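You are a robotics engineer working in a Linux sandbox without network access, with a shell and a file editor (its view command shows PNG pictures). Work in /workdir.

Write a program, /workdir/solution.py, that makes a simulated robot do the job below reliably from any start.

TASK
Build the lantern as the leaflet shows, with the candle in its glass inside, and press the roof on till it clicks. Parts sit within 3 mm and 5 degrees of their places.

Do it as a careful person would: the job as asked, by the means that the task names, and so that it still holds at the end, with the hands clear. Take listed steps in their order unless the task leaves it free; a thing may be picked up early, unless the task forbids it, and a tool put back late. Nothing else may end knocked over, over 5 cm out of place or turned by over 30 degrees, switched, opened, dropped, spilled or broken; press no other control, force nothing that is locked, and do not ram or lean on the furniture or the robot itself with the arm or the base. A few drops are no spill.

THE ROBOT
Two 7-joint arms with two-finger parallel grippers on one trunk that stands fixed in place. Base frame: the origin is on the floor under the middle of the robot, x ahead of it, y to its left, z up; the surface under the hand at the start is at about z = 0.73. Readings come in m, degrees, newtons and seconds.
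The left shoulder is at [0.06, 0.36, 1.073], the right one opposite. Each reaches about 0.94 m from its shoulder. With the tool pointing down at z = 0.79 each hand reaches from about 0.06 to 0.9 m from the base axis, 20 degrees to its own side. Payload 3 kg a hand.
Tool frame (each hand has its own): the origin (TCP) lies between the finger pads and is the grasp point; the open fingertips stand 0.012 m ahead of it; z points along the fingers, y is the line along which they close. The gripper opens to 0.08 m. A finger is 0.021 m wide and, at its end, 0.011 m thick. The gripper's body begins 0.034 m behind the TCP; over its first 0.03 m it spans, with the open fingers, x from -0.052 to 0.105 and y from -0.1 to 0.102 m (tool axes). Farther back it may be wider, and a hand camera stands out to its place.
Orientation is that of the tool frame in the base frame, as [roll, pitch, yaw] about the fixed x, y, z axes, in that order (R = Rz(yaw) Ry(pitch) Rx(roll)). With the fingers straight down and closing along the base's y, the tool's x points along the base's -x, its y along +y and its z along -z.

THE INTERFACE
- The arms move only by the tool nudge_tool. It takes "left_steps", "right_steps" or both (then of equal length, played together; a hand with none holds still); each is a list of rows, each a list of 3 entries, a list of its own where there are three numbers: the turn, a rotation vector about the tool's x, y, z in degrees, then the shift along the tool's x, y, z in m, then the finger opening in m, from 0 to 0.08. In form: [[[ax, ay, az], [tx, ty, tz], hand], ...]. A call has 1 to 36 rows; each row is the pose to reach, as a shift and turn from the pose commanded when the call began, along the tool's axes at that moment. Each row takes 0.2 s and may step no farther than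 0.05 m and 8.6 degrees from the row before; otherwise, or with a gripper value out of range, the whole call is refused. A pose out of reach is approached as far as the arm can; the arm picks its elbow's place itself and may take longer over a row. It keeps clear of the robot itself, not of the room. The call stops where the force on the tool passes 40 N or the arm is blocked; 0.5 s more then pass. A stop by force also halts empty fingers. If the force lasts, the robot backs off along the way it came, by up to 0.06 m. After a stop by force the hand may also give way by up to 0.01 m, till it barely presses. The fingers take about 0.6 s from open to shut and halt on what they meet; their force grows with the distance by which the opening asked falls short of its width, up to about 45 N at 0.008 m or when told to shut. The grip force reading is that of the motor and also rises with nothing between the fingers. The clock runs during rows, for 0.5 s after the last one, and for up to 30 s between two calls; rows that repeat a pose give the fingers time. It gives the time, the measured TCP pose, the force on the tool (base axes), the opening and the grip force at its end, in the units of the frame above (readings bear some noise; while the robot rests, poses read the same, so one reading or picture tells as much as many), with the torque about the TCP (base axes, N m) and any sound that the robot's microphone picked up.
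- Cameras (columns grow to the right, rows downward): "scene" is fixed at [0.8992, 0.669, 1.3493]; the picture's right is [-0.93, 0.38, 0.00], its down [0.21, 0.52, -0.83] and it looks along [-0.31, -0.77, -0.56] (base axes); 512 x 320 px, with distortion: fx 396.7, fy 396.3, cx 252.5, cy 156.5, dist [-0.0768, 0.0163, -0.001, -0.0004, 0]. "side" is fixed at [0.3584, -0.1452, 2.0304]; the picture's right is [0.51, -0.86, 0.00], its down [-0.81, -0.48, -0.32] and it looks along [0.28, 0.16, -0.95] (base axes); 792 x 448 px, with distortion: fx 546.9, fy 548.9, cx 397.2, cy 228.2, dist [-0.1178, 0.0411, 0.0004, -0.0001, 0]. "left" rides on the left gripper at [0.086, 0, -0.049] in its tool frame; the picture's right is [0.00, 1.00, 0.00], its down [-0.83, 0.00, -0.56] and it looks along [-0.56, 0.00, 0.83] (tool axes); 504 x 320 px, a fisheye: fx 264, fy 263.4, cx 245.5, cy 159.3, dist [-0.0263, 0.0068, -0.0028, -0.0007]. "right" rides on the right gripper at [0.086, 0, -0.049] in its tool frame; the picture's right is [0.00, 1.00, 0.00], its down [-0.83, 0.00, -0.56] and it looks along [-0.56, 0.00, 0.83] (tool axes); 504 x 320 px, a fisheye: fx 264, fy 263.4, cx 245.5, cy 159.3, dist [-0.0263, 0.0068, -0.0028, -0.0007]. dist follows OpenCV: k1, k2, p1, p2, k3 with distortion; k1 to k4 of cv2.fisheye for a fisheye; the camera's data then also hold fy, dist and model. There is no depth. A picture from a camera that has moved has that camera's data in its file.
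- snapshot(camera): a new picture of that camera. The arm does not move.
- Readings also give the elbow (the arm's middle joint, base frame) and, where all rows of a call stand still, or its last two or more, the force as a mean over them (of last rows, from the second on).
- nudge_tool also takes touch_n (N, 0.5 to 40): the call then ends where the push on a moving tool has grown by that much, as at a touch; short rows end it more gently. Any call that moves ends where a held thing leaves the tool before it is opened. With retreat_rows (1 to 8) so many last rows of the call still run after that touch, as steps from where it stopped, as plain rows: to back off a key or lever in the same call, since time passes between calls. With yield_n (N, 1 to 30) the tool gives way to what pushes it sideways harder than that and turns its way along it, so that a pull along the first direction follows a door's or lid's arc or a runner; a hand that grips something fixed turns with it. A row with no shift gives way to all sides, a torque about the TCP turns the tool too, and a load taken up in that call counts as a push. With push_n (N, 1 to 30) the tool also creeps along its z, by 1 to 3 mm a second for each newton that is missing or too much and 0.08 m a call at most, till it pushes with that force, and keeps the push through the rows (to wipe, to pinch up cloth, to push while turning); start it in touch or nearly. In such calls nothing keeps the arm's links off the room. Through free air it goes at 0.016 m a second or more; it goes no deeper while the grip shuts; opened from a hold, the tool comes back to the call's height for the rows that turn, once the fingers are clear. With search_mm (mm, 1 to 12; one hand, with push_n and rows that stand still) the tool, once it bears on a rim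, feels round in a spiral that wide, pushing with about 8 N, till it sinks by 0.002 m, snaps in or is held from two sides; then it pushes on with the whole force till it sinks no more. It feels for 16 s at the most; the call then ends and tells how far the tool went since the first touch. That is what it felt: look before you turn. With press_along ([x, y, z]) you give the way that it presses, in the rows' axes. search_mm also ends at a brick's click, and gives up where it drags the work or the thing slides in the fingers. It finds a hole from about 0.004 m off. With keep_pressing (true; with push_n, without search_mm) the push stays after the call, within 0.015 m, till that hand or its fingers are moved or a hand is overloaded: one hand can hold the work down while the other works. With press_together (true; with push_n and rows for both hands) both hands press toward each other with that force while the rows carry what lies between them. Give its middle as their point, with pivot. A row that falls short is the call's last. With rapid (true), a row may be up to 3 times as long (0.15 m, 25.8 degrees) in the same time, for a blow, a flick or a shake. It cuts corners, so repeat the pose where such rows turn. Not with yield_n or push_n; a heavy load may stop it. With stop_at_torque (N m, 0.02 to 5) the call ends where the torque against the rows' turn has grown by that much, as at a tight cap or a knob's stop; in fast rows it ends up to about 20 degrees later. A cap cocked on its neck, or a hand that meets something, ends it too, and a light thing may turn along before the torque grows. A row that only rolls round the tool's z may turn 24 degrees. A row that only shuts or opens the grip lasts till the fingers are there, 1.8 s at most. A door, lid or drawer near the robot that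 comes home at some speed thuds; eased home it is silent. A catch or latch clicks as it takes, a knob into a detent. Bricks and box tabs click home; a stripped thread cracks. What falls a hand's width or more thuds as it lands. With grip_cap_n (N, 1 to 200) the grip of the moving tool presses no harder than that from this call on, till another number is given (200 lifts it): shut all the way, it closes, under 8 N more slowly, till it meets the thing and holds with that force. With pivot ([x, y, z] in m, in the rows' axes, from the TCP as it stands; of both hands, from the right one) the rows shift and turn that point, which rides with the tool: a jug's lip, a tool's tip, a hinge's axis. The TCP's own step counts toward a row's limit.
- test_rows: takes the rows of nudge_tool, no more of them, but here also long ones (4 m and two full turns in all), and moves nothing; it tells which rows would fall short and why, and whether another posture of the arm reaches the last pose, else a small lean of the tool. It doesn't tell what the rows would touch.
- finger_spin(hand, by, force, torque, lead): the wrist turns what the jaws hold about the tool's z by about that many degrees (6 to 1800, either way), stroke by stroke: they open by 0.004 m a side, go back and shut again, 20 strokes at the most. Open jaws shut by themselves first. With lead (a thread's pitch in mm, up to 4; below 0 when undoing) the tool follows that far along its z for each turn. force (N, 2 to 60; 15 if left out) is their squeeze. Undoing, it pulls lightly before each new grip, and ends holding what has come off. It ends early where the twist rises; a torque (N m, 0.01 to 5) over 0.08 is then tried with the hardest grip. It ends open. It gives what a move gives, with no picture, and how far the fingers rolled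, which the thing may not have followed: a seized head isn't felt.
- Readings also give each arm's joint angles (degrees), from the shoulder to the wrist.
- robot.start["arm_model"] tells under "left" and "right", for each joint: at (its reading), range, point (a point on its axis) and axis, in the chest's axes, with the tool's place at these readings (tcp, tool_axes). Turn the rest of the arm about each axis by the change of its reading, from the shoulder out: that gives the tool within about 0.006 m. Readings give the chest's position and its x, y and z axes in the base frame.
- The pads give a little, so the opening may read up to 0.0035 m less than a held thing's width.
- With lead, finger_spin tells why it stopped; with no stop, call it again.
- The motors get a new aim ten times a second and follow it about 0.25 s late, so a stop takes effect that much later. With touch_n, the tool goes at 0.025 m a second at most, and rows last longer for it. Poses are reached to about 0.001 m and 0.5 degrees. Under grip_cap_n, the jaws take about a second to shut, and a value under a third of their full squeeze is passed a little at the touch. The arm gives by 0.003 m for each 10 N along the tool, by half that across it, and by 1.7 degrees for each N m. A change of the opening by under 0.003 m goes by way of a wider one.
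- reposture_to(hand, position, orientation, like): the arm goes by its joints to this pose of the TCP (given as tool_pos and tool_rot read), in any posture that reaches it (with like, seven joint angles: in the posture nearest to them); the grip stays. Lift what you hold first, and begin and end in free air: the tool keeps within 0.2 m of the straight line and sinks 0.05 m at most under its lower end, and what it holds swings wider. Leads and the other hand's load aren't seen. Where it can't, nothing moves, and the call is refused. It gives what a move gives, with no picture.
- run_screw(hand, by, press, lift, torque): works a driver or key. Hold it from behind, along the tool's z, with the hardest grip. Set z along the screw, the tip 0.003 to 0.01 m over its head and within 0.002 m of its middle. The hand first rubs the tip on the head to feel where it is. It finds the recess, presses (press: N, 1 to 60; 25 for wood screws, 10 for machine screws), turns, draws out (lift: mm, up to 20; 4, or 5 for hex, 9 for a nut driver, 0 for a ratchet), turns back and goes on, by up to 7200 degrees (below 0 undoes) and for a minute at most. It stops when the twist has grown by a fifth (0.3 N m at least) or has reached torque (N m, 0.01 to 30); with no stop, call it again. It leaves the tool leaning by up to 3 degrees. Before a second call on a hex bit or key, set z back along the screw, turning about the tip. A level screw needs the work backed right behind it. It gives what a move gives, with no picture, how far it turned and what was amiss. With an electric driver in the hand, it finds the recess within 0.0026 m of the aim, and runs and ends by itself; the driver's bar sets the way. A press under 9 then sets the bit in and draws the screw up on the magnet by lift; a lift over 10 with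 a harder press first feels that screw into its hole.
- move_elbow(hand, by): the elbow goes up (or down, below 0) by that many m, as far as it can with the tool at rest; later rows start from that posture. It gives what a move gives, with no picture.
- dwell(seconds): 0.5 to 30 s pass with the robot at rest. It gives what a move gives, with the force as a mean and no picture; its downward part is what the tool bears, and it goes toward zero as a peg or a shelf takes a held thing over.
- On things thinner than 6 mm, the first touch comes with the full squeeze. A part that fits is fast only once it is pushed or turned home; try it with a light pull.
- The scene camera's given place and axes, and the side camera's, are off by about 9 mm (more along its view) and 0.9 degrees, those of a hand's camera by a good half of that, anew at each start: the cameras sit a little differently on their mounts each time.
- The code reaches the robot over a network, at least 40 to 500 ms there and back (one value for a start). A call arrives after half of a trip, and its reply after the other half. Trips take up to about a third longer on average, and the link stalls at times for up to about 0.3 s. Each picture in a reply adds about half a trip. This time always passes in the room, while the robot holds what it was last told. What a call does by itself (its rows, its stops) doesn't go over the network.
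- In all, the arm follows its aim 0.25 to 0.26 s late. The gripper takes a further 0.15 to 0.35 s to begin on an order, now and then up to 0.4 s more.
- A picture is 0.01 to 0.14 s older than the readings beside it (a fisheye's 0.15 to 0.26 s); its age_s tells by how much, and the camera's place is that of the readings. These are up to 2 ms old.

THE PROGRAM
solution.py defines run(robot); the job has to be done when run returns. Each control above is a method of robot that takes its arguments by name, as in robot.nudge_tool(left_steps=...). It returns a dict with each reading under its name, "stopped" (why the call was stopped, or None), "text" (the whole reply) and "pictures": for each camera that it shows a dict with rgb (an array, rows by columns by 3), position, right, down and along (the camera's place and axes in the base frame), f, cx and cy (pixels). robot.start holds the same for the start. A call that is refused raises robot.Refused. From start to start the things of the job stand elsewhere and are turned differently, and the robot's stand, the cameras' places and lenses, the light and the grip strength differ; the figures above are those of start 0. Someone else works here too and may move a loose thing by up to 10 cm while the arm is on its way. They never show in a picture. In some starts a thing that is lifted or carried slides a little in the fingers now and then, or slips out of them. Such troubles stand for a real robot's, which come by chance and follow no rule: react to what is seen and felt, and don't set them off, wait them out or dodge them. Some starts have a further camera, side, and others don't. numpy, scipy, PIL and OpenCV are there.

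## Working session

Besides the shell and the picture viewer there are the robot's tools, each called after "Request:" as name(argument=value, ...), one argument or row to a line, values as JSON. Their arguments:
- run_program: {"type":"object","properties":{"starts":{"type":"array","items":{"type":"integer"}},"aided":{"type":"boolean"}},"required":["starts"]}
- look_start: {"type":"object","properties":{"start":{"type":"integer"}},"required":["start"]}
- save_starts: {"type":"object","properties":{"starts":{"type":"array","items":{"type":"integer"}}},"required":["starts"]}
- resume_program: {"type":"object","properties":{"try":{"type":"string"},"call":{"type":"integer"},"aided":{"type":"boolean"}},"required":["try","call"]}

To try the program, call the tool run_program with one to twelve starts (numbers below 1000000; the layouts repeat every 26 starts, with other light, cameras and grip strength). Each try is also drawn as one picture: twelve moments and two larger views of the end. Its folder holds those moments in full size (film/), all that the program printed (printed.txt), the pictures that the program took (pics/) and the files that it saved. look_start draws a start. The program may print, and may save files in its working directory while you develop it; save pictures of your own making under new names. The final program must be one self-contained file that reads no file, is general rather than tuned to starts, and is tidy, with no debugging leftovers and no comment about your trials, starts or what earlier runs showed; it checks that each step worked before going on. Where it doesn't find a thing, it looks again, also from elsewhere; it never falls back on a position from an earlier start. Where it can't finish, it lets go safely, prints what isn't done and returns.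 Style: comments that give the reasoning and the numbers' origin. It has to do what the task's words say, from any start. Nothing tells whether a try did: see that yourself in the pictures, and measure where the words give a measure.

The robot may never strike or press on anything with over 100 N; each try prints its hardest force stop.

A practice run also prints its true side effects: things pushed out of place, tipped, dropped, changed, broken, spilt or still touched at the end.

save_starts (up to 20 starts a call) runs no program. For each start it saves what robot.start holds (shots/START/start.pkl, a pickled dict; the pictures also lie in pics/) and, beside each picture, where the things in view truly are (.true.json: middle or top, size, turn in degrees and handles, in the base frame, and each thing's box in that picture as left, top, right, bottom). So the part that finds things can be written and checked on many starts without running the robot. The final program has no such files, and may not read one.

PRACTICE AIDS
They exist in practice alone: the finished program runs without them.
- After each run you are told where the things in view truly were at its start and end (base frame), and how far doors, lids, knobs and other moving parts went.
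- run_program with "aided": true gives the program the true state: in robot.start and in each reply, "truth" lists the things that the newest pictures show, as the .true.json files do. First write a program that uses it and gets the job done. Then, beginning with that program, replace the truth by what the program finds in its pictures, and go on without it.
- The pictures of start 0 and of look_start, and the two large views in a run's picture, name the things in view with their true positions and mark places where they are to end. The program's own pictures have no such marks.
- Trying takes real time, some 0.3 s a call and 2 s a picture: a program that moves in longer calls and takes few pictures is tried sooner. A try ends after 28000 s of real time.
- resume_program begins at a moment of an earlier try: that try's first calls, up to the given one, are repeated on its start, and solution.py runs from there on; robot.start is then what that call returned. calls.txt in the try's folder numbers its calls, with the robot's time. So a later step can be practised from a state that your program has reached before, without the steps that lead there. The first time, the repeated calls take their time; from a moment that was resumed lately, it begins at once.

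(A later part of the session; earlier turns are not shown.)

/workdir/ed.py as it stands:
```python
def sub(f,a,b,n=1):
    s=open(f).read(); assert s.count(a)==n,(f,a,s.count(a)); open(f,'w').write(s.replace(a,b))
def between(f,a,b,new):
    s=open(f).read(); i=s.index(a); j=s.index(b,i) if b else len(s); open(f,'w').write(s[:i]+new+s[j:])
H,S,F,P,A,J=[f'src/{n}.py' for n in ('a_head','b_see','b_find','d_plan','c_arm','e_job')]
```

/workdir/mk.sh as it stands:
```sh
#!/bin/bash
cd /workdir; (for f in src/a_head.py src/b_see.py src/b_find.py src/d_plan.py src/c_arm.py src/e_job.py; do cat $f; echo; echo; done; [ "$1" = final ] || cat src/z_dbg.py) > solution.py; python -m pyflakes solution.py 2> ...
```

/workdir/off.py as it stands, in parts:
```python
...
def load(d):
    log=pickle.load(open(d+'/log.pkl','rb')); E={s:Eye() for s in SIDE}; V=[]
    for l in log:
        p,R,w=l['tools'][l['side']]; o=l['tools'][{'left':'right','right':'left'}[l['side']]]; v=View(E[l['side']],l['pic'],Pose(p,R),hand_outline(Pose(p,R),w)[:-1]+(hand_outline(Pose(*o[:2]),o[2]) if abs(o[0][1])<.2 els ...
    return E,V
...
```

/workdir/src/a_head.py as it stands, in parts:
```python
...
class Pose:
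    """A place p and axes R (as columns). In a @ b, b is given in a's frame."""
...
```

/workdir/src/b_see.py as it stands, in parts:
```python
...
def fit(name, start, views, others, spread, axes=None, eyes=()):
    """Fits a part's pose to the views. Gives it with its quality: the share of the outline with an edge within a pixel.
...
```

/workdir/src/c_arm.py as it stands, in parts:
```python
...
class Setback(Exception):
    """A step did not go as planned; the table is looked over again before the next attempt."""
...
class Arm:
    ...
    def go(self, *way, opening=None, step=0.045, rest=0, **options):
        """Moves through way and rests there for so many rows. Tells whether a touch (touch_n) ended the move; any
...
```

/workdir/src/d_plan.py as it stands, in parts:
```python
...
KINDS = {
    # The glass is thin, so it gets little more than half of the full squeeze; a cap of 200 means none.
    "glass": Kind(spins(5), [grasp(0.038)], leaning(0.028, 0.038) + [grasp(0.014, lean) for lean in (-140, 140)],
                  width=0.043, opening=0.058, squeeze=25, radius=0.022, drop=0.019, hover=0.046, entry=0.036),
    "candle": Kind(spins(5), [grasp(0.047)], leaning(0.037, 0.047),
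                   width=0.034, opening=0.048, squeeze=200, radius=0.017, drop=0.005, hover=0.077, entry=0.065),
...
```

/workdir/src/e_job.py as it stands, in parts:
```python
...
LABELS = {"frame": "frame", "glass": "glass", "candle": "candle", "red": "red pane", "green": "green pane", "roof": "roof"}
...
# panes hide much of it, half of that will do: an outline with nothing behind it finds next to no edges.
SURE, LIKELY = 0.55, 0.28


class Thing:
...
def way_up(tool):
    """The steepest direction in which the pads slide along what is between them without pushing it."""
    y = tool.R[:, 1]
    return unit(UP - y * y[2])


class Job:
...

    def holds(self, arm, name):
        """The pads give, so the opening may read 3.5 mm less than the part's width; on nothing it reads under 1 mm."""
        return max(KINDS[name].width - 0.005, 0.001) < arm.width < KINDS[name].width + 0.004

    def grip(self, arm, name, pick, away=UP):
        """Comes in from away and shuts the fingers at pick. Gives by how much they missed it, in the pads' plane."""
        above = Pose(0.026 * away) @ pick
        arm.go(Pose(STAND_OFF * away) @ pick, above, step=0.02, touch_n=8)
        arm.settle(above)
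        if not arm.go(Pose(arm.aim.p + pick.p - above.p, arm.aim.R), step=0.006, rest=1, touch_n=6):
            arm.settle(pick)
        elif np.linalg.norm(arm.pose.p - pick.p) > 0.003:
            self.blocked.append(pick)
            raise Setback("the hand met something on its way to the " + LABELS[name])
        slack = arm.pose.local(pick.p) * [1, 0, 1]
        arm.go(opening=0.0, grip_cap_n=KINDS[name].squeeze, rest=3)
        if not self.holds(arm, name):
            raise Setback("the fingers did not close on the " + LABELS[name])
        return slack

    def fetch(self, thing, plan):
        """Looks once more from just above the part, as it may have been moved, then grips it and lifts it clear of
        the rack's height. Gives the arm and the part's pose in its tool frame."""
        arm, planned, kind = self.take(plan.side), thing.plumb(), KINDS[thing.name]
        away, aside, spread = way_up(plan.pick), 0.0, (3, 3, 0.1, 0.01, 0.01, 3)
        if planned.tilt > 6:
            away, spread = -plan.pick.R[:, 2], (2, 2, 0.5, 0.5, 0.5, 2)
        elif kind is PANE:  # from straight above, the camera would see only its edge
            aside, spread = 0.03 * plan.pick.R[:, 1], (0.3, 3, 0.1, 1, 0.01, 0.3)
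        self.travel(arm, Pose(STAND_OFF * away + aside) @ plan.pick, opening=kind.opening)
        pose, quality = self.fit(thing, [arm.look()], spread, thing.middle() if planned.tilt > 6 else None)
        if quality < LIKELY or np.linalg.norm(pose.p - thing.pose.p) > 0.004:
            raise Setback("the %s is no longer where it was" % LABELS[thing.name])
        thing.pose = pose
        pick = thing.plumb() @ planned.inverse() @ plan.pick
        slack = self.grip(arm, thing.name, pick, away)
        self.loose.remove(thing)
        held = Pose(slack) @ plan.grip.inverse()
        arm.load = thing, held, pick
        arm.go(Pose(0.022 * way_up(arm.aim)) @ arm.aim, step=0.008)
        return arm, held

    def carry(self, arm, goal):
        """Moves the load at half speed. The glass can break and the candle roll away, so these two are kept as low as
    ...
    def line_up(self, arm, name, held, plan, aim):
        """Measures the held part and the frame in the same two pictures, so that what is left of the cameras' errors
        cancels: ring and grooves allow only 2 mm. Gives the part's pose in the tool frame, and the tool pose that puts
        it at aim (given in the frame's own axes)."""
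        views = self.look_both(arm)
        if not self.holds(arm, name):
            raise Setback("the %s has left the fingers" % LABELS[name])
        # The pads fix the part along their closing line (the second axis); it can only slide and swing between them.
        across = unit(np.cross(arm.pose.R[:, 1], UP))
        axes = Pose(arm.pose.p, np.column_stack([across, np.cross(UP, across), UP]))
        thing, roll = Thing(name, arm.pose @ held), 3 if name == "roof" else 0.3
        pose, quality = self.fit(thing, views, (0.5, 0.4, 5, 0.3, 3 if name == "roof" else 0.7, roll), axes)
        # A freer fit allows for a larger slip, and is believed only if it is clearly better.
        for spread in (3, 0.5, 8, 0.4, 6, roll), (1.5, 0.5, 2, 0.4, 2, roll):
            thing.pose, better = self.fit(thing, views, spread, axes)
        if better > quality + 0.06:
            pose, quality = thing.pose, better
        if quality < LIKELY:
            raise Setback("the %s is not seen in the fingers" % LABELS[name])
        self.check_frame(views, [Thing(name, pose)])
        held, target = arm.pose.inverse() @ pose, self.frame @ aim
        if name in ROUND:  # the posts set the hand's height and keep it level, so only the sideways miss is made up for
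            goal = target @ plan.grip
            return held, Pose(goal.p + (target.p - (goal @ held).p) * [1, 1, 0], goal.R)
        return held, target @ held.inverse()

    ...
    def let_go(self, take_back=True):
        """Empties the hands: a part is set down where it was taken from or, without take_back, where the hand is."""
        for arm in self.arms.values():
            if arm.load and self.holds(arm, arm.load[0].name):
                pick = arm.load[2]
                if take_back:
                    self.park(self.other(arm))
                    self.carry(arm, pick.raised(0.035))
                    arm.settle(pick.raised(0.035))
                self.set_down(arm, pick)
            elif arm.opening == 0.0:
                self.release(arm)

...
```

```bash
cd /workdir && python - <<'EOF'
from ed import *
sub(J,'''        # A freer fit allows for a larger slip, and is believed only if it is clearly better.
        for spread in (3, 0.5, 8, 0.4, 6, roll), (1.5, 0.5, 2, 0.4, 2, roll):
            thing.pose, better = self.fit(thing, views, spread, axes)
        if better > quality + 0.06:
            pose, quality = thing.pose, better
''','''        # A freer fit allows for a larger slip, and is believed only if it is clearly better. The glass gets none: held
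        # by its rim it cannot slide far, and its clear foot, which hardly shows against the black plate, would mislead.
        if name != "glass":
            for spread in (3, 0.5, 8, 0.4, 6, roll), (1.5, 0.5, 2, 0.4, 2, roll):
                thing.pose, better = self.fit(thing, views, spread, axes)
            if better > quality + 0.06:
                pose, quality = thing.pose, better
''')
sub(J,'''    def holds(self, arm, name):
        """The pads give, so the opening may read 3.5 mm less than the part's width; on nothing it reads under 1 mm."""
        return max(KINDS[name].width - 0.005, 0.001) < arm.width < KINDS[name].width + 0.004
''','''    def check_hold(self, arm, name):
        """The pads give, so the opening may read 3.5 mm less than the part's width."""
        if not max(KINDS[name].width - 0.005, SHUT) < arm.width < KINDS[name].width + 0.004:
            raise Setback("the %s is not firmly in the fingers" % LABELS[name])
''')
sub(J,'''        if not self.holds(arm, name):
            raise Setback("the fingers did not close on the " + LABELS[name])
''','''        self.check_hold(arm, name)
''')
sub(J,'''        arm.go(Pose(0.022 * way_up(arm.aim)) @ arm.aim, step=0.008)
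        return arm, held
''','''        arm.go(Pose(0.022 * way_up(arm.aim)) @ arm.aim, step=0.008)
        self.check_hold(arm, thing.name)
        return arm, held
''')
sub(J,'''        if not self.holds(arm, name):
            raise Setback("the %s has left the fingers" % LABELS[name])
''','''        self.check_hold(arm, name)
''')
sub(J,"if arm.load and self.holds(arm, arm.load[0].name):","if arm.load and arm.width > SHUT:")
sub(J,'''SURE, LIKELY = 0.55, 0.28
''','''SURE, LIKELY = 0.55, 0.28
SHUT = 0.001  # with nothing between the pads, the opening reads less than this
''')
EOF
grep -n "holds" src/*.py; ./mk.sh; sed -n 195,330p runs/030_start33/trace.txt | grep -v "^      [0-9]" | cut -c1-200 | tail -60
```

```text
1383 solution.py
   fit candle 8 (4, 4, 4, 8, 8, 8) [696.2,318.8,739.0]y0.1t0.3 -> [696.0,318.7,739.0]y0.1t0.5 q0.05 err [ 12.2 300.8 -41.5] 0.4s
   fit candle 8 (6, 6, 8, 12, 12, 12) [691.0,259.0,739.0]y0.0t0.0 -> [691.0,258.4,739.4]y-0.0t0.3 q0.03 err [  7.1 240.6 -41.1] 0.4s
   fit candle 8 (4, 4, 4, 8, 8, 8) [691.0,258.4,739.4]y-0.0t0.3 -> [691.1,258.3,739.4]y0.0t0.4 q0.03 err [  7.1 240.5 -41.1] 0.4s
   fit candle 8 (6, 6, 8, 12, 12, 12) [697.0,337.0,739.0]y0.0t0.0 -> [696.5,336.7,738.8]y0.0t0.3 q0.01 err [ 12.7 318.7 -41.7] 0.4s
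   fit candle 8 (4, 4, 4, 8, 8, 8) [696.5,336.7,738.8]y0.0t0.3 -> [696.3,336.5,738.7]y0.0t0.4 q0.01 err [ 12.5 318.6 -41.8] 0.4s
   fit candle 8 (6, 6, 8, 12, 12, 12) [687.5,319.9,739.0]y160.6t9.2 -> [687.9,321.0,739.6]y160.3t9.6 q0.05 err [  8.8 301.7 -41.3] 0.4s
   fit candle 8 (4, 4, 4, 8, 8, 8) [687.9,321.0,739.6]y160.3t9.6 -> [687.5,321.1,739.6]y160.3t10.0 q0.04 err [  8.6 301.7 -41.3] 0.4s
   fit candle 8 (6, 6, 8, 12, 12, 12) [684.4,322.3,739.0]y-61.7t14.3 -> [684.5,321.3,739.0]y-61.4t14.2 q0.04 err [  7.7 301.6 -42.5] 0.4s
   fit candle 8 (4, 4, 4, 8, 8, 8) [684.5,321.3,739.0]y-61.4t14.2 -> [684.3,321.3,739.0]y-61.4t14.4 q0.04 err [  7.7 301.7 -42.4] 0.4s
   fit candle 8 (6, 6, 8, 12, 12, 12) [713.2,329.2,739.0]y106.6t34.5 -> [713.1,328.3,738.8]y106.4t34.2 q0.04 err [ 14.7 301.  -47. ] 0.5s
   fit candle 8 (4, 4, 4, 8, 8, 8) [713.1,328.3,738.8]y106.4t34.2 -> [712.9,327.5,738.7]y106.4t33.9 q0.03 err [ 14.5 300.4 -47. ] 0.4s
   fit candle 8 (6, 6, 8, 12, 12, 12) [701.1,327.5,739.0]y-16.4t13.3 -> [701.1,326.9,739.0]y-16.4t13.2 q0.02 err [ 13.9 302.7 -42.3] 0.5s
   fit candle 8 (4, 4, 4, 8, 8, 8) [701.1,326.9,739.0]y-16.4t13.2 -> [700.8,326.7,739.0]y-16.3t13.2 q0.03 err [ 13.7 302.5 -42.3] 0.4s
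   fit candle 8 (6, 6, 8, 12, 12, 12) [714.2,282.7,739.0]y-22.8t45.5 -> [714.8,283.4,739.3]y-22.4t45.6 q0.01 err [ 15.3 280.9 -50.3] 0.8s
   fit candle 8 (4, 4, 4, 8, 8, 8) [714.8,283.4,739.3]y-22.4t45.6 -> [715.1,283.7,739.5]y-22.2t45.7 q0.01 err [ 15.4 281.  -50.2] 0.7s
   fit candle 8 (6, 6, 8, 12, 12, 12) [699.9,258.9,739.0]y-93.5t15.3 -> [700.0,258.8,739.1]y-93.5t15.4 q0.01 err [ 11.6 247.6 -42.5] 0.4s
   fit candle 8 (4, 4, 4, 8, 8, 8) [700.0,258.8,739.1]y-93.5t15.4 -> [700.1,258.7,739.1]y-93.5t15.5 q0.01 err [ 11.6 247.5 -42.5] 0.4s
   fit candle 8 (6, 6, 8, 12, 12, 12) [708.7,261.6,739.0]y-9.3t21.4 -> [708.7,261.5,738.9]y-9.3t21.5 q0.00 err [ 16.  250.5 -43.7] 0.4s
   fit candle 8 (4, 4, 4, 8, 8, 8) [708.7,261.5,738.9]y-9.3t21.5 -> [708.7,261.5,738.9]y-9.3t21.5 q0.00 err [ 16.  250.5 -43.7] 0.4s
   fit candle 8 (6, 6, 8, 12, 12, 12) [712.7,265.5,739.0]y71.6t31.9 -> [712.8,265.4,739.1]y71.6t32.0 q0.01 err [ 12.6 247.  -46. ] 0.4s
   fit candle 8 (4, 4, 4, 8, 8, 8) [712.8,265.4,739.1]y71.6t32.0 -> [712.8,265.4,739.2]y71.6t32.0 q0.00 err [ 12.7 247.  -46. ] 0.3s
   fit candle 8 (6, 6, 8, 12, 12, 12) [690.5,249.7,739.0]y175.3t22.4 -> [691.0,249.6,739.1]y175.3t22.5 q0.01 err [  9.4 243.  -43.8] 0.3s
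   fit candle 8 (4, 4, 4, 8, 8, 8) [691.0,249.6,739.1]y175.3t22.5 -> [691.2,249.5,739.1]y175.4t22.6 q0.01 err [  9.5 243.  -43.7] 0.4s
   fit candle 8 (6, 6, 8, 12, 12, 12) [698.2,241.1,739.0]y-102.7t46.7 -> [696.7,241.3,739.0]y-103.4t46.5 q0.01 err [ 12.6 245.4 -51. ] 0.7s
   fit candle 8 (4, 4, 4, 8, 8, 8) [696.7,241.3,739.0]y-103.4t46.5 -> [694.9,241.5,738.8]y-104.1t46.3 q0.02 err [ 11.7 245.6 -51.2] 0.8s
   fit candle 8 (6, 6, 8, 12, 12, 12) [725.5,374.2,739.0]y-37.5t38.0 -> [725.6,374.1,739.2]y-37.6t38.1 q0.01 err [ 29.3 341.9 -47.8] 0.5s
   fit candle 8 (4, 4, 4, 8, 8, 8) [725.6,374.1,739.2]y-37.6t38.1 -> [725.7,374.1,739.2]y-37.6t38.1 q0.01 err [ 29.4 341.9 -47.8] 0.4s
   fit candle 8 (6, 6, 8, 12, 12, 12) [728.8,365.9,739.0]y51.5t40.5 -> [729.3,365.9,739.3]y51.5t40.4 q0.00 err [ 28.4 337.7 -48.5] 0.5s
   fit candle 8 (4, 4, 4, 8, 8, 8) [729.3,365.9,739.3]y51.5t40.4 -> [729.4,366.0,739.3]y51.5t40.4 q0.00 err [ 28.4 337.8 -48.5] 0.3s
   fit candle 8 (6, 6, 8, 12, 12, 12) [703.2,337.3,786.9]y-135.1t133.5 -> [702.6,334.8,787.4]y-136.7t132.2 q0.03 err [ 21.2 339.2 -44.1] 0.7s
   fit candle 8 (4, 4, 4, 8, 8, 8) [702.6,334.8,787.4]y-136.7t132.2 -> [702.2,334.9,787.3]y-138.4t132.0 q0.02 err [ 21.1 339.4 -44.1] 0.6s
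   fit candle 8 (6, 6, 8, 12, 12, 12) [695.6,360.9,739.0]y-45.7t23.9 -> [695.7,361.0,739.2]y-45.7t23.9 q0.01 err [ 17.2 331.9 -43.9] 0.2s
   fit candle 8 (4, 4, 4, 8, 8, 8) [695.7,361.0,739.2]y-45.7t23.9 -> [695.7,361.0,739.3]y-45.7t24.0 q0.01 err [ 17.3 331.9 -43.8] 0.3s
   fit candle 8 (6, 6, 8, 12, 12, 12) [722.9,362.2,739.0]y-70.9t42.2 -> [723.1,362.3,739.0]y-70.9t42.4 q0.01 err [ 24.3 330.1 -49.5] 0.4s
   fit candle 8 (4, 4, 4, 8, 8, 8) [723.1,362.3,739.0]y-70.9t42.4 -> [723.1,362.3,739.0]y-70.9t42.4 q0.01 err [ 24.2 330.1 -49.5] 0.4s
   fit candle 8 (6, 6, 8, 12, 12, 12) [710.5,252.3,759.1]y59.8t93.4 -> [710.0,252.5,759.5]y59.4t93.9 q0.02 err [ 18.4 263.9 -53.6] 0.5s
   fit candle 8 (4, 4, 4, 8, 8, 8) [710.0,252.5,759.5]y59.4t93.9 -> [708.8,252.9,760.4]y58.2t95.0 q0.02 err [ 17.8 264.4 -53.3] 0.5s
   fit candle 8 (6, 6, 8, 12, 12, 12) [726.1,262.9,756.1]y-135.0t90.0 -> [726.2,263.4,755.9]y-134.6t89.8 q0.01 err [ 20.5 266.8 -55. ] 0.5s
   fit candle 8 (4, 4, 4, 8, 8, 8) [726.2,263.4,755.9]y-134.6t89.8 -> [726.3,263.5,755.8]y-134.5t89.8 q0.00 err [ 20.5 266.8 -55. ] 0.5s
   fit candle 8 (6, 6, 8, 12, 12, 12) [729.1,318.1,756.1]y-45.0t90.0 -> [729.5,317.8,756.1]y-45.8t89.9 q0.01 err [ 23.7 278.6 -54.9] 0.5s
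   fit candle 8 (4, 4, 4, 8, 8, 8) [729.5,317.8,756.1]y-45.8t89.9 -> [729.6,317.7,756.0]y-46.0t89.8 q0.01 err [ 23.6 278.6 -54.9] 0.5s
   fit candle 8 (6, 6, 8, 12, 12, 12) [703.1,269.3,740.4]y-122.1t53.2 -> [690.9,269.3,737.9]y-122.8t51.8 q0.06 err [  2.8 274.9 -54.2] 0.6s
   fit candle 8 (4, 4, 4, 8, 8, 8) [690.9,269.3,737.9]y-122.8t51.8 -> [688.8,269.3,737.4]y-124.1t51.3 q0.08 err [  1.9 274.9 -54.5] 0.6s
   fit candle 8 (6, 6, 8, 12, 12, 12) [723.2,323.0,756.6]y-49.9t90.5 -> [723.3,323.1,756.5]y-49.9t90.5 q0.01 err [ 22.1 280.  -54.7] 0.5s
   fit candle 8 (4, 4, 4, 8, 8, 8) [723.3,323.1,756.5]y-49.9t90.5 -> [723.4,323.2,756.5]y-50.0t90.4 q0.01 err [ 22.1 280.1 -54.7] 0.8s
    shot 32 left 
    shot 33 left 
    shot 34 left 
    shot 35 left 
   fit candle 12 (3, 3, 3, 6, 6, 4) [680.0,33.8,786.4]y0.8t33.9 -> [679.5,35.1,786.9]y0.2t36.4 q0.89 err [ 0.1 -0.4  0.4] 0.7s
   fit candle 12 (3, 3, 3, 6, 6, 4) [686.0,22.7,775.3]y0.3t13.4 -> [679.9,34.4,786.0]y0.2t34.7 q0.84 err [ 0.1 -0.4  0.1] 0.7s
   fit candle 12 (3, 3, 3, 6, 6, 4) [688.8,269.3,737.4]y-124.1t51.3 -> [688.4,269.5,737.2]y-124.2t51.0 q0.08 err [  1.8 275.1 -54.6] 1.1s
   fit candle 12 (3, 3, 3, 6, 6, 4) [689.7,-5.2,846.2]y27.2t146.1 -> [690.2,-6.4,845.3]y28.1t143.6 q0.52 err [ 1.7 -6.9  9.7] 1.4s
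   fit candle 12 (3, 3, 3, 6, 6, 4) [685.3,6.1,845.5]y-4.9t166.6 -> [686.8,1.0,847.3]y13.8t158.7 q0.30 err [ 1.5 -6.   7.9] 0.9s
   fit candle 12 (3, 3, 3, 6, 6, 4) [681.9,325.1,782.5]y138.1t128.7 -> [681.4,327.2,783.0]y138.5t128.3 q0.09 err [  0.4 285.5 -46.9] 0.8s
== add_part 311.3 candle 
== set_aside 311.3 candle[679.5,35.1,786.9]y0.2t36.4 right s2.3 pick y93 l13 put y-45 [685.0,-80.0,739.0]y0.0t0.0
    shot 36 right 
   fit candle 1 (2, 2, 0.5, 0.5, 0.5, 2) [679.5,35.1,786.9]y0.2t36.4 -> [679.7,35.3,787.0]y0.2t36.3 q0.85 err [ 0.3 -0.2  0.6] 0.1s
== grip 350.1  candle  
```

Request:
run_program(
  starts=[34,35,37,42,44,45,47,49,50,52,54,58],
  aided=true,
)

```text
start 34: the program ran to its end; ended at 721 s after 385 calls; force stops 0; side effects: none; picture: runs/031_start34/film.png
truly, at the start (base frame, m): amber votive glass middle [0.682, -0.337, 0.759], turned -70.0 degrees; striped votive candle middle [0.865, -0.047, 0.77], turned -113.0 degrees; lantern pane middle [0.715, 0.267, 0.783], turned 0.0 degrees; lantern pane middle [0.715, 0.167, 0.783], turned 0.0 degrees; lantern pane middle [0.715, 0.217, 0.783], turned 0.0 degrees; lantern pane middle [0.715, 0.117, 0.783], turned 0.0 degrees; lantern roof middle [0.839, -0.204, 0.77], turned -89.0 degrees; lantern frame middle [0.68, -0.02, 0.79], turned -90.0 degrees
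truly, at the end (base frame, m): amber votive glass middle [0.68, -0.021, 0.771], turned -75.0 degrees; striped votive candle middle [0.679, -0.02, 0.787], turned -44.0 degrees; lantern pane middle [0.719, -0.021, 0.795], turned -90.0 degrees; lantern pane middle [0.681, -0.06, 0.795], turned 0.0 degrees; lantern pane middle [0.642, -0.02, 0.795], turned -90.0 degrees; lantern pane middle [0.679, 0.019, 0.795], turned 0.0 degrees; lantern roof middle [0.68, -0.02, 0.865], turned -90.0 degrees; lantern frame middle [0.68, -0.02, 0.79], turned -90.0 degrees
  > 106 set_aside candle[865.5,-47.2,739.0]y1.2t0.0 right s6.9 pick y21 l30 put y90 [790.0,-95.0,739.0]y0.0t0.0
  unwind 165 right [ -2.  -3.   0. 156.   0.  27.   1.] [  8.  -3. -10. 156.  -1.  27.  -0.] [ 460. -370.  880.]
The lantern is built and its roof has clicked on.
t 720.7 cpu 75

start 35: the program ran to its end; ended at 732 s after 491 calls; force stops 0; side effects: none; picture: runs/031_start35/film.png
truly, at the start (base frame, m): amber votive glass middle [0.85, -0.037, 0.759], turned -53.0 degrees; striped votive candle middle [0.595, -0.253, 0.77], turned -7.0 degrees; lantern pane middle [0.715, 0.217, 0.783], turned 0.0 degrees; lantern pane middle [0.715, 0.117, 0.783], turned 0.0 degrees; lantern pane middle [0.715, 0.167, 0.783], turned 0.0 degrees; lantern pane middle [0.715, 0.067, 0.783], turned 0.0 degrees; lantern roof middle [0.754, -0.302, 0.77], turned -112.0 degrees; lantern frame middle [0.68, -0.07, 0.79], turned -90.0 degrees
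truly, at the end (base frame, m): amber votive glass middle [0.682, -0.067, 0.771], turned 98.0 degrees; striped votive candle middle [0.682, -0.067, 0.787], turned -11.0 degrees; lantern pane middle [0.643, -0.064, 0.795], turned -94.0 degrees; lantern pane middle [0.679, -0.106, 0.795], turned -4.0 degrees; lantern pane middle [0.721, -0.07, 0.795], turned -93.0 degrees; lantern pane middle [0.685, -0.028, 0.795], turned -4.0 degrees; lantern roof middle [0.682, -0.066, 0.865], turned -93.0 degrees; lantern frame middle [0.682, -0.066, 0.79], turned -94.0 degrees
  > 61 set_aside glass[850.2,-37.1,739.0]y-0.4t0.0 right s6.0 pick y-165 l30 put y-80 [805.0,-125.0,739.0]y0.0t0.0
  ! 74 the right forearm leant on something, up to 34 N
  ! 75 the right forearm leant on something, up to 43 N
  ! 75 stopped in row 2 (right hand): the arm was blocked (forearm on something outside); the commanded pose is now t
  @ 75 Looking again: the right arm ran into something
  ! 76 the right forearm leant on something, up to 7 N
  > 105 set_aside glass[849.9,-36.9,739.0]y0.1t0.0 right s6.0 pick y-165 l30 put y-80 [805.0,-125.0,739.0]y0.0t0.0
  ! 115 the right forearm leant on something, up to 33 N
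  ! 116 the right forearm leant on something, up to 44 N
  ! 116 stopped in row 2 (right hand): the arm was blocked (forearm on something outside); the commanded pose is now t
  @ 116 Looking again: the right arm ran into something
  ! 117 the right forearm leant on something, up to 6 N
  > 146 set_aside glass[849.8,-37.4,739.0]y-0.1t0.0 right s6.1 pick y40 l20 put y-5 [805.0,-80.0,739.0]y0.0t0.0
The lantern is built and its roof has clicked on.
t 732.4 cpu 126

start 37: the program ran to its end; ended at 616 s after 386 calls; force stops 0; side effects: none; picture: runs/031_start37/film.png
truly, at the start (base frame, m): amber votive glass middle [0.597, -0.224, 0.759], turned 49.0 degrees; striped votive candle middle [0.817, -0.076, 0.77], turned 99.0 degrees; lantern pane middle [0.715, 0.267, 0.783], turned 0.0 degrees; lantern pane middle [0.715, 0.167, 0.783], turned 0.0 degrees; lantern pane middle [0.715, 0.217, 0.783], turned 0.0 degrees; lantern pane middle [0.715, 0.117, 0.783], turned 0.0 degrees; lantern roof middle [0.766, -0.249, 0.77], turned 68.0 degrees; lantern frame middle [0.68, -0.02, 0.79], turned -90.0 degrees; lantern board middle [0.735, -0.02, 0.743], turned -90.0 degrees
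truly, at the end (base frame, m): amber votive glass middle [0.68, -0.02, 0.771], turned 49.0 degrees; striped votive candle middle [0.68, -0.02, 0.787], turned 78.0 degrees; lantern pane middle [0.719, -0.02, 0.795], turned -90.0 degrees; lantern pane middle [0.68, -0.059, 0.795], turned 0.0 degrees; lantern pane middle [0.641, -0.02, 0.795], turned -90.0 degrees; lantern pane middle [0.68, 0.018, 0.795], turned 0.0 degrees; lantern roof middle [0.68, -0.02, 0.865], turned 90.0 degrees; lantern frame middle [0.68, -0.02, 0.79], turned -90.0 degrees
  > 103 set_aside candle[817.1,-76.0,739.0]y0.1t0.0 right s9.8 pick y20 l10 put y5 [805.0,-95.0,739.0]y0.0t0.0
The lantern is built and its roof has clicked on.
t 615.7 cpu 66

start 42: the program ran to its end; ended at 652 s after 383 calls; force stops 0; side effects: none; picture: runs/031_start42/film.png
truly, at the start (base frame, m): amber votive glass middle [0.784, 0.066, 0.759], turned -173.0 degrees; striped votive candle middle [0.748, -0.136, 0.77], turned -110.0 degrees; lantern pane middle [0.715, 0.267, 0.783], turned 0.0 degrees; lantern pane middle [0.715, 0.167, 0.783], turned 0.0 degrees; lantern pane middle [0.715, 0.217, 0.783], turned 0.0 degrees; lantern pane middle [0.715, 0.117, 0.783], turned 0.0 degrees; lantern roof middle [0.824, -0.258, 0.77], turned 9.0 degrees; lantern frame middle [0.68, -0.02, 0.79], turned -90.0 degrees; lantern board middle [0.735, -0.02, 0.743], turned -90.0 degrees
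truly, at the end (base frame, m): amber votive glass middle [0.68, -0.019, 0.771], turned -85.0 degrees; lantern pane middle [0.719, -0.02, 0.795], turned -90.0 degrees; lantern pane middle [0.679, -0.059, 0.795], turned 0.0 degrees; lantern pane middle [0.64, -0.02, 0.795], turned -90.0 degrees; lantern pane middle [0.679, 0.02, 0.795], turned 0.0 degrees; lantern roof middle [0.68, -0.02, 0.865], turned 0.0 degrees; lantern frame middle [0.68, -0.02, 0.79], turned -90.0 degrees
  > 61 slide_frame left s11.9 pick y-0 l0 put y-0 [-0.0,-30.0,0.0]y0.0t0.0
  > 150 slide_frame left s15.0 pick y0 l0 put y-0 [0.0,30.0,-0.0]y0.0t0.0
  @ 319 Looking again: the roof is no longer where it was
The lantern is built and its roof has clicked on.
t 652.2 cpu 97

start 44: the program ran to its end; ended at 806 s after 518 calls; force stops 0; side effects: none; picture: runs/031_start44/film.png
truly, at the start (base frame, m): amber votive glass middle [0.709, 0.182, 0.759], turned 110.0 degrees; striped votive candle middle [0.76, -0.058, 0.77], turned -116.0 degrees; lantern pane middle [0.815, 0.367, 0.783], turned 0.0 degrees; lantern pane middle [0.815, 0.267, 0.783], turned 0.0 degrees; lantern pane middle [0.815, 0.317, 0.783], turned 0.0 degrees; lantern pane middle [0.815, 0.217, 0.783], turned 0.0 degrees; lantern roof middle [0.857, -0.051, 0.77], turned 79.0 degrees
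truly, at the end (base frame, m): amber votive glass middle [0.782, 0.08, 0.771], turned 120.0 degrees; striped votive candle middle [0.782, 0.079, 0.787], turned -136.0 degrees; lantern pane middle [0.819, 0.08, 0.795], turned -90.0 degrees; lantern pane middle [0.781, 0.041, 0.795], turned 0.0 degrees; lantern pane middle [0.742, 0.08, 0.795], turned -90.0 degrees; lantern pane middle [0.782, 0.119, 0.795], turned 0.0 degrees; lantern roof middle [0.781, 0.08, 0.865], turned 90.0 degrees; door middle [0.1, -0.572, 0.999], turned to 0.0 degrees (shut 0.0, open 100.0); lantern frame middle [0.781, 0.08, 0.79], turned -90.0 degrees
truly, parts that move: door turns from 0 (shut) to 100 (open) degrees: 0 at the start, 0 to 0 on the way, 0 at the end
  unwind 3 right [ -1.  -3.   0. 156.   0.  27.  -3.] [ -8.  -3.   6. 156.   1.  27.  -2.] [ 460. -370.  880.]
  > 58 set_aside glass[708.7,182.0,738.9]y-0.6t0.0 left s9.8 pick y-21 l15 put y-0 [715.0,250.0,739.0]y0.0t0.0
  > 121 set_aside candle[760.0,-57.9,739.0]y0.6t0.0 right s11.1 pick y56 l0 put y35 [715.0,-50.0,739.0]y0.0t0.0
  @ 149 Looking again: the candle is no longer where it was
  > 175 set_aside candle[761.7,-90.2,739.0]y-0.6t0.0 right s11.3 pick y-1 l0 put y35 [715.0,-50.0,739.0]y0.0t0.0
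The lantern is built and its roof has clicked on.
t 806.2 cpu 110

start 45: the program ran to its end; ended at 550 s after 384 calls; force stops 0; side effects: none; picture: runs/031_start45/film.png
truly, at the start (base frame, m): amber votive glass middle [0.617, -0.025, 0.756], turned -78.0 degrees; striped votive candle middle [0.638, -0.135, 0.77], turned -144.0 degrees; lantern pane middle [0.765, 0.217, 0.783], turned 0.0 degrees; lantern pane middle [0.765, 0.117, 0.783], turned 0.0 degrees; lantern pane middle [0.765, 0.167, 0.783], turned 0.0 degrees; lantern pane middle [0.765, 0.067, 0.783], turned 0.0 degrees; lantern roof middle [0.879, -0.087, 0.77], turned -77.0 degrees; lantern frame middle [0.73, -0.07, 0.79], turned -90.0 degrees; lantern board middle [0.785, -0.07, 0.743], turned -90.0 degrees
truly, at the end (base frame, m): amber votive glass middle [0.729, -0.07, 0.771], turned -75.0 degrees; striped votive candle middle [0.729, -0.071, 0.787], turned 31.0 degrees; lantern pane middle [0.77, -0.071, 0.795], turned -91.0 degrees; lantern pane middle [0.731, -0.031, 0.795], turned 0.0 degrees; lantern pane middle [0.691, -0.069, 0.795], turned -91.0 degrees; lantern pane middle [0.73, -0.109, 0.795], turned -1.0 degrees; lantern roof middle [0.73, -0.07, 0.865], turned -90.0 degrees; lantern frame middle [0.73, -0.07, 0.79], turned -91.0 degrees
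  unwind 153 right [ -2.  -3.   0. 157.   0.  27.   1.] [  2.  -3.  -3. 156.  -0.  27.  -1.] [ 460. -370.  880.]
The lantern is built and its roof has clicked on.
t 549.8 cpu 60

start 47: the program ran to its end; ended at 642 s after 452 calls; force stops 0; side effects: none; picture: runs/031_start47/film.png
truly, at the start (base frame, m): amber votive glass middle [0.728, -0.067, 0.759], turned -117.0 degrees; striped votive candle middle [0.725, -0.162, 0.77], turned 18.0 degrees; lantern pane middle [0.765, 0.317, 0.783], turned 0.0 degrees; lantern pane middle [0.765, 0.217, 0.783], turned 0.0 degrees; lantern pane middle [0.765, 0.267, 0.783], turned 0.0 degrees; lantern pane middle [0.765, 0.167, 0.783], turned 0.0 degrees; lantern roof middle [0.826, -0.232, 0.77], turned -74.0 degrees; lantern frame middle [0.73, 0.03, 0.79], turned -90.0 degrees
truly, at the end (base frame, m): amber votive glass middle [0.73, 0.03, 0.771], turned 160.0 degrees; striped votive candle middle [0.73, 0.03, 0.787], turned 14.0 degrees; lantern pane middle [0.769, 0.029, 0.795], turned -90.0 degrees; lantern pane middle [0.731, -0.009, 0.795], turned 0.0 degrees; lantern pane middle [0.691, 0.029, 0.795], turned -90.0 degrees; lantern pane middle [0.73, 0.069, 0.795], turned 0.0 degrees; lantern roof middle [0.73, 0.03, 0.865], turned -90.0 degrees; lantern frame middle [0.73, 0.03, 0.79], turned -90.0 degrees
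  unwind 16 left [ -1.  -3.   0. 156.   0.  27.  -3.] [ -8.  -3.   7. 156.   0.  27.  -2.] [460. 370. 880.]
  > 63 set_aside glass[727.7,-67.0,738.9]y1.5t0.0 right s4.6 pick y92 l5 put y95 [730.0,-80.0,739.0]y0.0t0.0
  ! 291 stopped in row 7 (left hand): the held thing left the tool; the commanded pose is now the measured one
  @ 291 Looking again: the part has slipped from the left hand
The lantern is built and its roof has clicked on.
t 641.6 cpu 107

start 49: the program ran to its end; ended at 651 s after 372 calls; force stops 0; side effects: none; picture: runs/031_start49/film.png
truly, at the start (base frame, m): amber votive glass middle [0.847, -0.048, 0.759], turned 34.0 degrees; striped votive candle middle [0.633, -0.289, 0.77], turned 178.0 degrees; lantern pane middle [0.715, 0.267, 0.783], turned 0.0 degrees; lantern pane middle [0.715, 0.167, 0.783], turned 0.0 degrees; lantern pane middle [0.715, 0.217, 0.783], turned 0.0 degrees; lantern pane middle [0.715, 0.117, 0.783], turned 0.0 degrees; lantern roof middle [0.775, -0.168, 0.77], turned 102.0 degrees; lantern frame middle [0.68, -0.02, 0.79], turned -90.0 degrees; lantern board middle [0.735, -0.02, 0.743], turned -90.0 degrees
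truly, at the end (base frame, m): amber votive glass middle [0.681, -0.02, 0.771], turned 72.0 degrees; striped votive candle middle [0.68, -0.019, 0.787], turned 178.0 degrees; lantern pane middle [0.719, -0.02, 0.795], turned -90.0 degrees; lantern pane middle [0.681, -0.059, 0.795], turned 0.0 degrees; lantern pane middle [0.641, -0.02, 0.795], turned -90.0 degrees; lantern pane middle [0.68, 0.019, 0.795], turned 0.0 degrees; lantern roof middle [0.68, -0.02, 0.865], turned 90.0 degrees; lantern frame middle [0.68, -0.02, 0.79], turned -90.0 degrees
  > 61 set_aside glass[846.8,-48.2,739.0]y2.7t0.0 right s7.6 pick y28 l30 put y65 [835.0,-245.0,739.0]y0.0t0.0
The lantern is built and its roof has clicked on.
t 650.7 cpu 72

start 50: the program ran to its end; ended at 561 s after 360 calls; force stops 0; side effects: none; picture: runs/031_start50/film.png
truly, at the start (base frame, m): amber votive glass middle [0.846, -0.009, 0.759], turned -123.0 degrees; striped votive candle middle [0.805, -0.162, 0.77], turned -69.0 degrees; lantern pane middle [0.715, 0.217, 0.783], turned 0.0 degrees; lantern pane middle [0.715, 0.117, 0.783], turned 0.0 degrees; lantern pane middle [0.715, 0.167, 0.783], turned 0.0 degrees; lantern pane middle [0.715, 0.067, 0.783], turned 0.0 degrees; lantern roof middle [0.833, -0.271, 0.77], turned 34.0 degrees; lantern frame middle [0.68, -0.07, 0.79], turned -90.0 degrees; lantern board middle [0.735, -0.07, 0.743], turned -90.0 degrees
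truly, at the end (base frame, m): amber votive glass middle [0.68, -0.069, 0.771], turned 175.0 degrees; striped votive candle middle [0.68, -0.07, 0.787], turned -68.0 degrees; lantern pane middle [0.641, -0.07, 0.795], turned -90.0 degrees; lantern pane middle [0.679, -0.109, 0.795], turned 0.0 degrees; lantern pane middle [0.718, -0.07, 0.795], turned -90.0 degrees; lantern pane middle [0.679, -0.031, 0.795], turned 0.0 degrees; lantern roof middle [0.68, -0.07, 0.865], turned 0.0 degrees; lantern frame middle [0.68, -0.07, 0.79], turned -90.0 degrees
  > 61 set_aside glass[845.8,-9.1,739.0]y1.6t0.0 left s5.5 pick y-18 l30 put y-100 [835.0,220.0,739.0]y0.0t0.0
The lantern is built and its roof has clicked on.
t 560.8 cpu 97

start 52: the program ran to its end; ended at 516 s after 343 calls; force stops 0; side effects: none; picture: runs/031_start52/film.png
truly, at the start (base frame, m): amber votive glass middle [0.796, 0.071, 0.759], turned -148.0 degrees; striped votive candle middle [0.611, -0.236, 0.77], turned 78.0 degrees; lantern pane middle [0.715, 0.267, 0.783], turned 0.0 degrees; lantern pane middle [0.715, 0.167, 0.783], turned 0.0 degrees; lantern pane middle [0.715, 0.217, 0.783], turned 0.0 degrees; lantern pane middle [0.715, 0.117, 0.783], turned 0.0 degrees; lantern roof middle [0.827, -0.123, 0.77], turned -173.0 degrees; lantern frame middle [0.68, -0.02, 0.79], turned -90.0 degrees; lantern board middle [0.735, -0.02, 0.743], turned -90.0 degrees
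truly, at the end (base frame, m): amber votive glass middle [0.68, -0.02, 0.771], turned -137.0 degrees; striped votive candle middle [0.681, -0.02, 0.787], turned 77.0 degrees; lantern pane middle [0.719, -0.02, 0.795], turned -90.0 degrees; lantern pane middle [0.681, -0.059, 0.795], turned 0.0 degrees; lantern pane middle [0.642, -0.02, 0.795], turned -90.0 degrees; lantern pane middle [0.68, 0.019, 0.795], turned 0.0 degrees; lantern roof middle [0.68, -0.02, 0.865], turned -180.0 degrees; lantern frame middle [0.68, -0.02, 0.79], turned -90.0 degrees
The lantern is built and its roof has clicked on.
t 516.3 cpu 60

start 54: the program ran to its end; ended at 535 s after 360 calls; force stops 0; side effects: none; picture: runs/031_start54/film.png
truly, at the start (base frame, m): amber votive glass middle [0.809, -0.023, 0.759], turned 24.0 degrees; striped votive candle middle [0.642, -0.151, 0.77], turned -64.0 degrees; lantern pane middle [0.715, 0.267, 0.783], turned 0.0 degrees; lantern pane middle [0.715, 0.167, 0.783], turned 0.0 degrees; lantern pane middle [0.715, 0.217, 0.783], turned 0.0 degrees; lantern pane middle [0.715, 0.117, 0.783], turned 0.0 degrees; lantern roof middle [0.789, -0.224, 0.77], turned -144.0 degrees; lantern frame middle [0.68, -0.02, 0.79], turned -90.0 degrees; lantern board middle [0.735, -0.02, 0.743], turned -90.0 degrees
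truly, at the end (base frame, m): amber votive glass middle [0.68, -0.02, 0.771], turned -20.0 degrees; striped votive candle middle [0.681, -0.019, 0.787], turned -115.0 degrees; lantern pane middle [0.719, -0.02, 0.795], turned -90.0 degrees; lantern pane middle [0.68, -0.058, 0.795], turned 0.0 degrees; lantern pane middle [0.642, -0.02, 0.795], turned -90.0 degrees; lantern pane middle [0.679, 0.02, 0.795], turned 0.0 degrees; lantern roof middle [0.68, -0.02, 0.865], turned -180.0 degrees; lantern frame middle [0.68, -0.02, 0.79], turned -90.0 degrees
  > 61 set_aside glass[808.7,-23.1,739.0]y-1.2t0.0 right s7.1 pick y179 l15 put y150 [805.0,-80.0,739.0]y0.0t0.0
The lantern is built and its roof has clicked on.
t 535.4 cpu 67

start 58: the program ran to its end; ended at 601 s after 401 calls; force stops 0; side effects: none; picture: runs/031_start58/film.png
truly, at the start (base frame, m): amber votive glass middle [0.834, -0.022, 0.759], turned 84.0 degrees; striped votive candle middle [0.627, -0.335, 0.77], turned -144.0 degrees; lantern pane middle [0.715, 0.217, 0.783], turned 0.0 degrees; lantern pane middle [0.715, 0.117, 0.783], turned 0.0 degrees; lantern pane middle [0.715, 0.167, 0.783], turned 0.0 degrees; lantern pane middle [0.715, 0.067, 0.783], turned 0.0 degrees; lantern roof middle [0.751, -0.224, 0.77], turned 104.0 degrees; lantern frame middle [0.68, -0.07, 0.79], turned -90.0 degrees; lantern board middle [0.735, -0.07, 0.743], turned -90.0 degrees
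truly, at the end (base frame, m): amber votive glass middle [0.68, -0.07, 0.771], turned -97.0 degrees; striped votive candle middle [0.68, -0.07, 0.787], turned -144.0 degrees; lantern pane middle [0.72, -0.071, 0.795], turned -90.0 degrees; lantern pane middle [0.681, -0.109, 0.795], turned 0.0 degrees; lantern pane middle [0.642, -0.071, 0.795], turned -90.0 degrees; lantern pane middle [0.681, -0.031, 0.795], turned 0.0 degrees; lantern roof middle [0.68, -0.07, 0.865], turned 90.0 degrees; lantern frame middle [0.68, -0.07, 0.79], turned -90.0 degrees
  > 61 set_aside glass[833.8,-21.9,739.0]y1.4t0.0 right s5.9 pick y-164 l20 put y170 [805.0,-95.0,739.0]y0.0t0.0
The lantern is built and its roof has clicked on.
t 600.5 cpu 74
```

```bash
cd /workdir; python elb.py 031; grep -n "" runs/031_start35/trace.txt | awk '/== set_aside/{p=1} p{print; n++} n>26{exit}' | cut -c1-330; cat elb.py
```

```text
031_start34 wall -648 gap 136 224 [497, -203, 1089] [25, -24, -7, 146, 10, 40, -33] [18, -388, 1396]
031_start35 wall -698 gap 185 335 [498, -248, 1089] [20, -26, -8, 147, 11, 42, -40] [4, -389, 1392]
031_start37 wall -648 gap 141 276 [492, -203, 1090] [20, -24, -2, 147, 13, 40, -35] [7, -383, 1395]
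031_start42 wall -648 gap 150 238 [495, -204, 1090] [16, -24, 2, 146, 16, 41, -38] [10, -374, 1396]
031_start44 wall -548 gap 61 357 [460, -368, 880] [-2, -3, 1, 156, 0, 27, -2] [126, -363, 1395]
031_start45 wall -698 gap 183 104 [639, -135, 872] [-21, 38, 45, 110, -36, 47, -141] [303, -391, 1287]
031_start47 wall -598 gap 106 344 [453, -370, 873] [6, -3, -7, 158, 0, 25, -2] [124, -368, 1392]
031_start49 wall -648 gap 91 79 [836, -246, 792] [-23, 68, 39, 75, -12, 34, -64] [370, -433, 1133]
031_start50 wall -698 gap 182 212 [499, -252, 1090] [18, -26, -7, 147, 11, 42, -41] [5, -392, 1393]
031_start52 wall -648 gap 149 220 [497, -204, 1089] [17, -24, 1, 146, 14, 40, -36] [11, -375, 1395]
031_start54 wall -648 gap 136 229 [494, -201, 1090] [22, -24, -4, 146, 11, 40, -34] [12, -388, 1394]
031_start58 wall -698 gap 173 238 [496, -252, 1090] [23, -26, -11, 148, 9, 42, -39] [-2, -401, 1392]
88:== set_aside 73.8 glass[850.2,-37.1,739.0]y-0.4t0.0 right s6.0 pick y-165 l30 put y-80 [805.0,-125.0,739.0]y0.0t0.0
89:      62 l 105.9 [579.  151.  899.7] F [0.2, -0.2, -0.5] w 0.08 0.0 J [0, 17, 22, 125, -10, 39, -25] E [226, 329, 1353]  
90:      63 l 107.6 [477.9 340.3 882.5] F [0.3, 0.0, 1.2] w 0.08 0.0 J [-9, -1, 12, 153, 1, 28, -6] E [137, 356, 1389]  
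91:      64 l 108.6 [460.  371.5 879.6] F [0.1, 1.2, 0.2] w 0.08 0.0 J [-11, -3, 9, 156, 1, 26, -3] E [126, 360, 1391]  
92:      65 r 110.9 [ 550.4 -293.9  878. ] F [-0.8, -0.4, -2.1] w 0.0579 0.0 J [-1, 12, 10, 134, -10, 40, -29] E [204, -349, 1366]  
93:      66 r 112.6 [ 640.7 -216.2  878.2] F [-0.1, -0.2, -0.6] w 0.0579 0.0 J [4, 26, 13, 112, -26, 49, -55] E [271, -325, 1320]  
94:      67 r 114.4 [ 729.6 -138.   876.7] F [0.2, -0.4, 0.1] w 0.0579 0.0 J [8, 39, 16, 95, -42, 46, -86] E [315, -302, 1270]  
95:      68 r 116.3 [820.6 -62.9 873.7] F [0.5, 0.1, 0.2] w 0.0579 0.0 J [6, 55, 22, 74, -49, 34, -128] E [358, -296, 1191]  
96:      69 r 117.7 [851.4 -36.8 817.1] F [-0.1, -0.3, 1.1] w 0.0579 0.0 J [6, 70, 26, 58, -49, 30, -147] E [377, -288, 1109]  
97:      70 r 118.8 [850.8 -37.5 816.2] F [0.8, -0.3, 0.5] w 0.0579 0.0 J [6, 70, 26, 59, -49, 30, -147] E [377, -288, 1109]  
98:    shot 16 right 
99:   fit glass 1 (3, 3, 0.1, 0.01, 0.01, 3) [850.2,-37.1,739.0]y-0.4t0.0 -> [849.7,-37.2,739.0]y-0.1t0.0 q0.62 err [-0.3 -0.2 -0. ] 0.2s
100:== grip 118.8  glass  
101:      72 r 120.9 [849.8 -36.3 792.4] F [0.4, 0.1, 0.4] w 0.0579 0.1 J [7, 73, 26, 56, -49, 28, -148] E [376, -287, 1091]  
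102:      73 r 121.8 [850.  -37.5 792.5] F [0.3, 0.5, -1.1] w 0.0579 0.1 J [7, 73, 26, 56, -49, 28, -148] E [376, -287, 1091]  
103:      74 r 123.6 [850.4 -35.6 775.5] F [0.8, 0.7, -1.0] w 0.0579 0.1 J [8, 76, 25, 53, -49, 27, -148] E [376, -279, 1073] ['the right forearm leant on something, up to 34 N', 'hardest press of base, trunk or arm so far: 34 N'] frame[680,-69,791]y-90t1
104:      75 r 124.5 [852.1 -34.5 776.5] F [0.7, 0.5, -0.2] w 0.0579 0.1 J [8, 76, 25, 53, -49, 27, -148] E [376, -279, 1073] ['the right forearm leant on something, up to 43 N', 'hardest press of base, trunk or arm so far: 42 N', 'stopped in row 2 (right hand): the arm was blocked (forearm on something outside); the commanded p
105:SETBACK the right arm ran into something
106:== let_go 124.5
107:== survey 124.5 1
108:      76 r 127.0 [ 761.  -112.5  875.9] F [-0.2, -0.7, 0.3] w 0.0579 0.0 J [10, 43, 15, 89, -45, 42, -98] E [326, -292, 1249] ['the right forearm leant on something, up to 7 N', 'hardest press of base, trunk or arm so far: 42 N'] 
109:      77 r 128.8 [ 670.4 -191.4  876.6] F [-0.4, -0.2, 0.0] w 0.0579 0.1 J [8, 30, 12, 106, -31, 49, -66] E [287, -313, 1307] ['hardest press of base, trunk or arm so far: 42 N'] 
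110:      78 r 130.5 [ 581.3 -266.9  877.6] F [-0.1, -1.5, 0.3] w 0.0579 0.2 J [3, 17, 9, 126, -14, 44, -38] E [230, -339, 1352] ['hardest press of base, trunk or arm so far: 42 N'] 
111:      79 r 132.3 [ 488.9 -345.6  879.4] F [0.6, 0.6, -0.3] w 0.0579 0.0 J [-2, 2, 4, 149, -1, 31, -12] E [150, -354, 1385] ['hardest press of base, trunk or arm so far: 42 N'] 
112:      80 r 133.5 [ 460.1 -369.2  879. ] F [-0.1, -0.1, 0.0] w 0.0579 0.1 J [-4, -3, 2, 156, 0, 27, -2] E [127, -362, 1394] ['hardest press of base, trunk or arm so far: 42 N'] 
113:      81 l 135.6 [ 614.   431.3 1015.5] F [0.7, 0.5, 0.4] w 0.08 0.2 J [-12, 10, 6, 112, -5, 67, -19] E [194, 381, 1371] ['hardest press of base, trunk or arm so far: 42 N'] 
114:      82 l 136.8 [ 613.9  431.2 1015.3] F [-0.3, -0.1, 0.1] w 0.08 0.0 J [-12, 10, 6, 112, -5, 67, -19] E [194, 381, 1371] ['hardest press of base, trunk or arm so far: 42 N'] 
import sys,re,glob,numpy as np
for r in sys.argv[1:]:
  for d in sorted(glob.glob(f'runs/{r}_*')):
    T=open(d+'/trace.txt').read(); m=re.search(r'fit frame \d+ .*?-> \[([-\d.]+),([-\d.]+)',T)
    if not m: continue
    wall=float(m[2])-628
    R=[(int(m[1]),[round(float(x)) for x in m[2].split()],eval(m[3]),eval(m[4])) for m in re.finditer(r'^ +(\d+) r [\d.]+ \[([^\]]*)\].*? J (\[.*?\]) E (\[.*?\])',T,re.M)]
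    w=min(R,key=lambda r:r[3][1]); print(d[5:],'wall',round(wall),'gap',round(w[3][1]-124-wall),*w)
```

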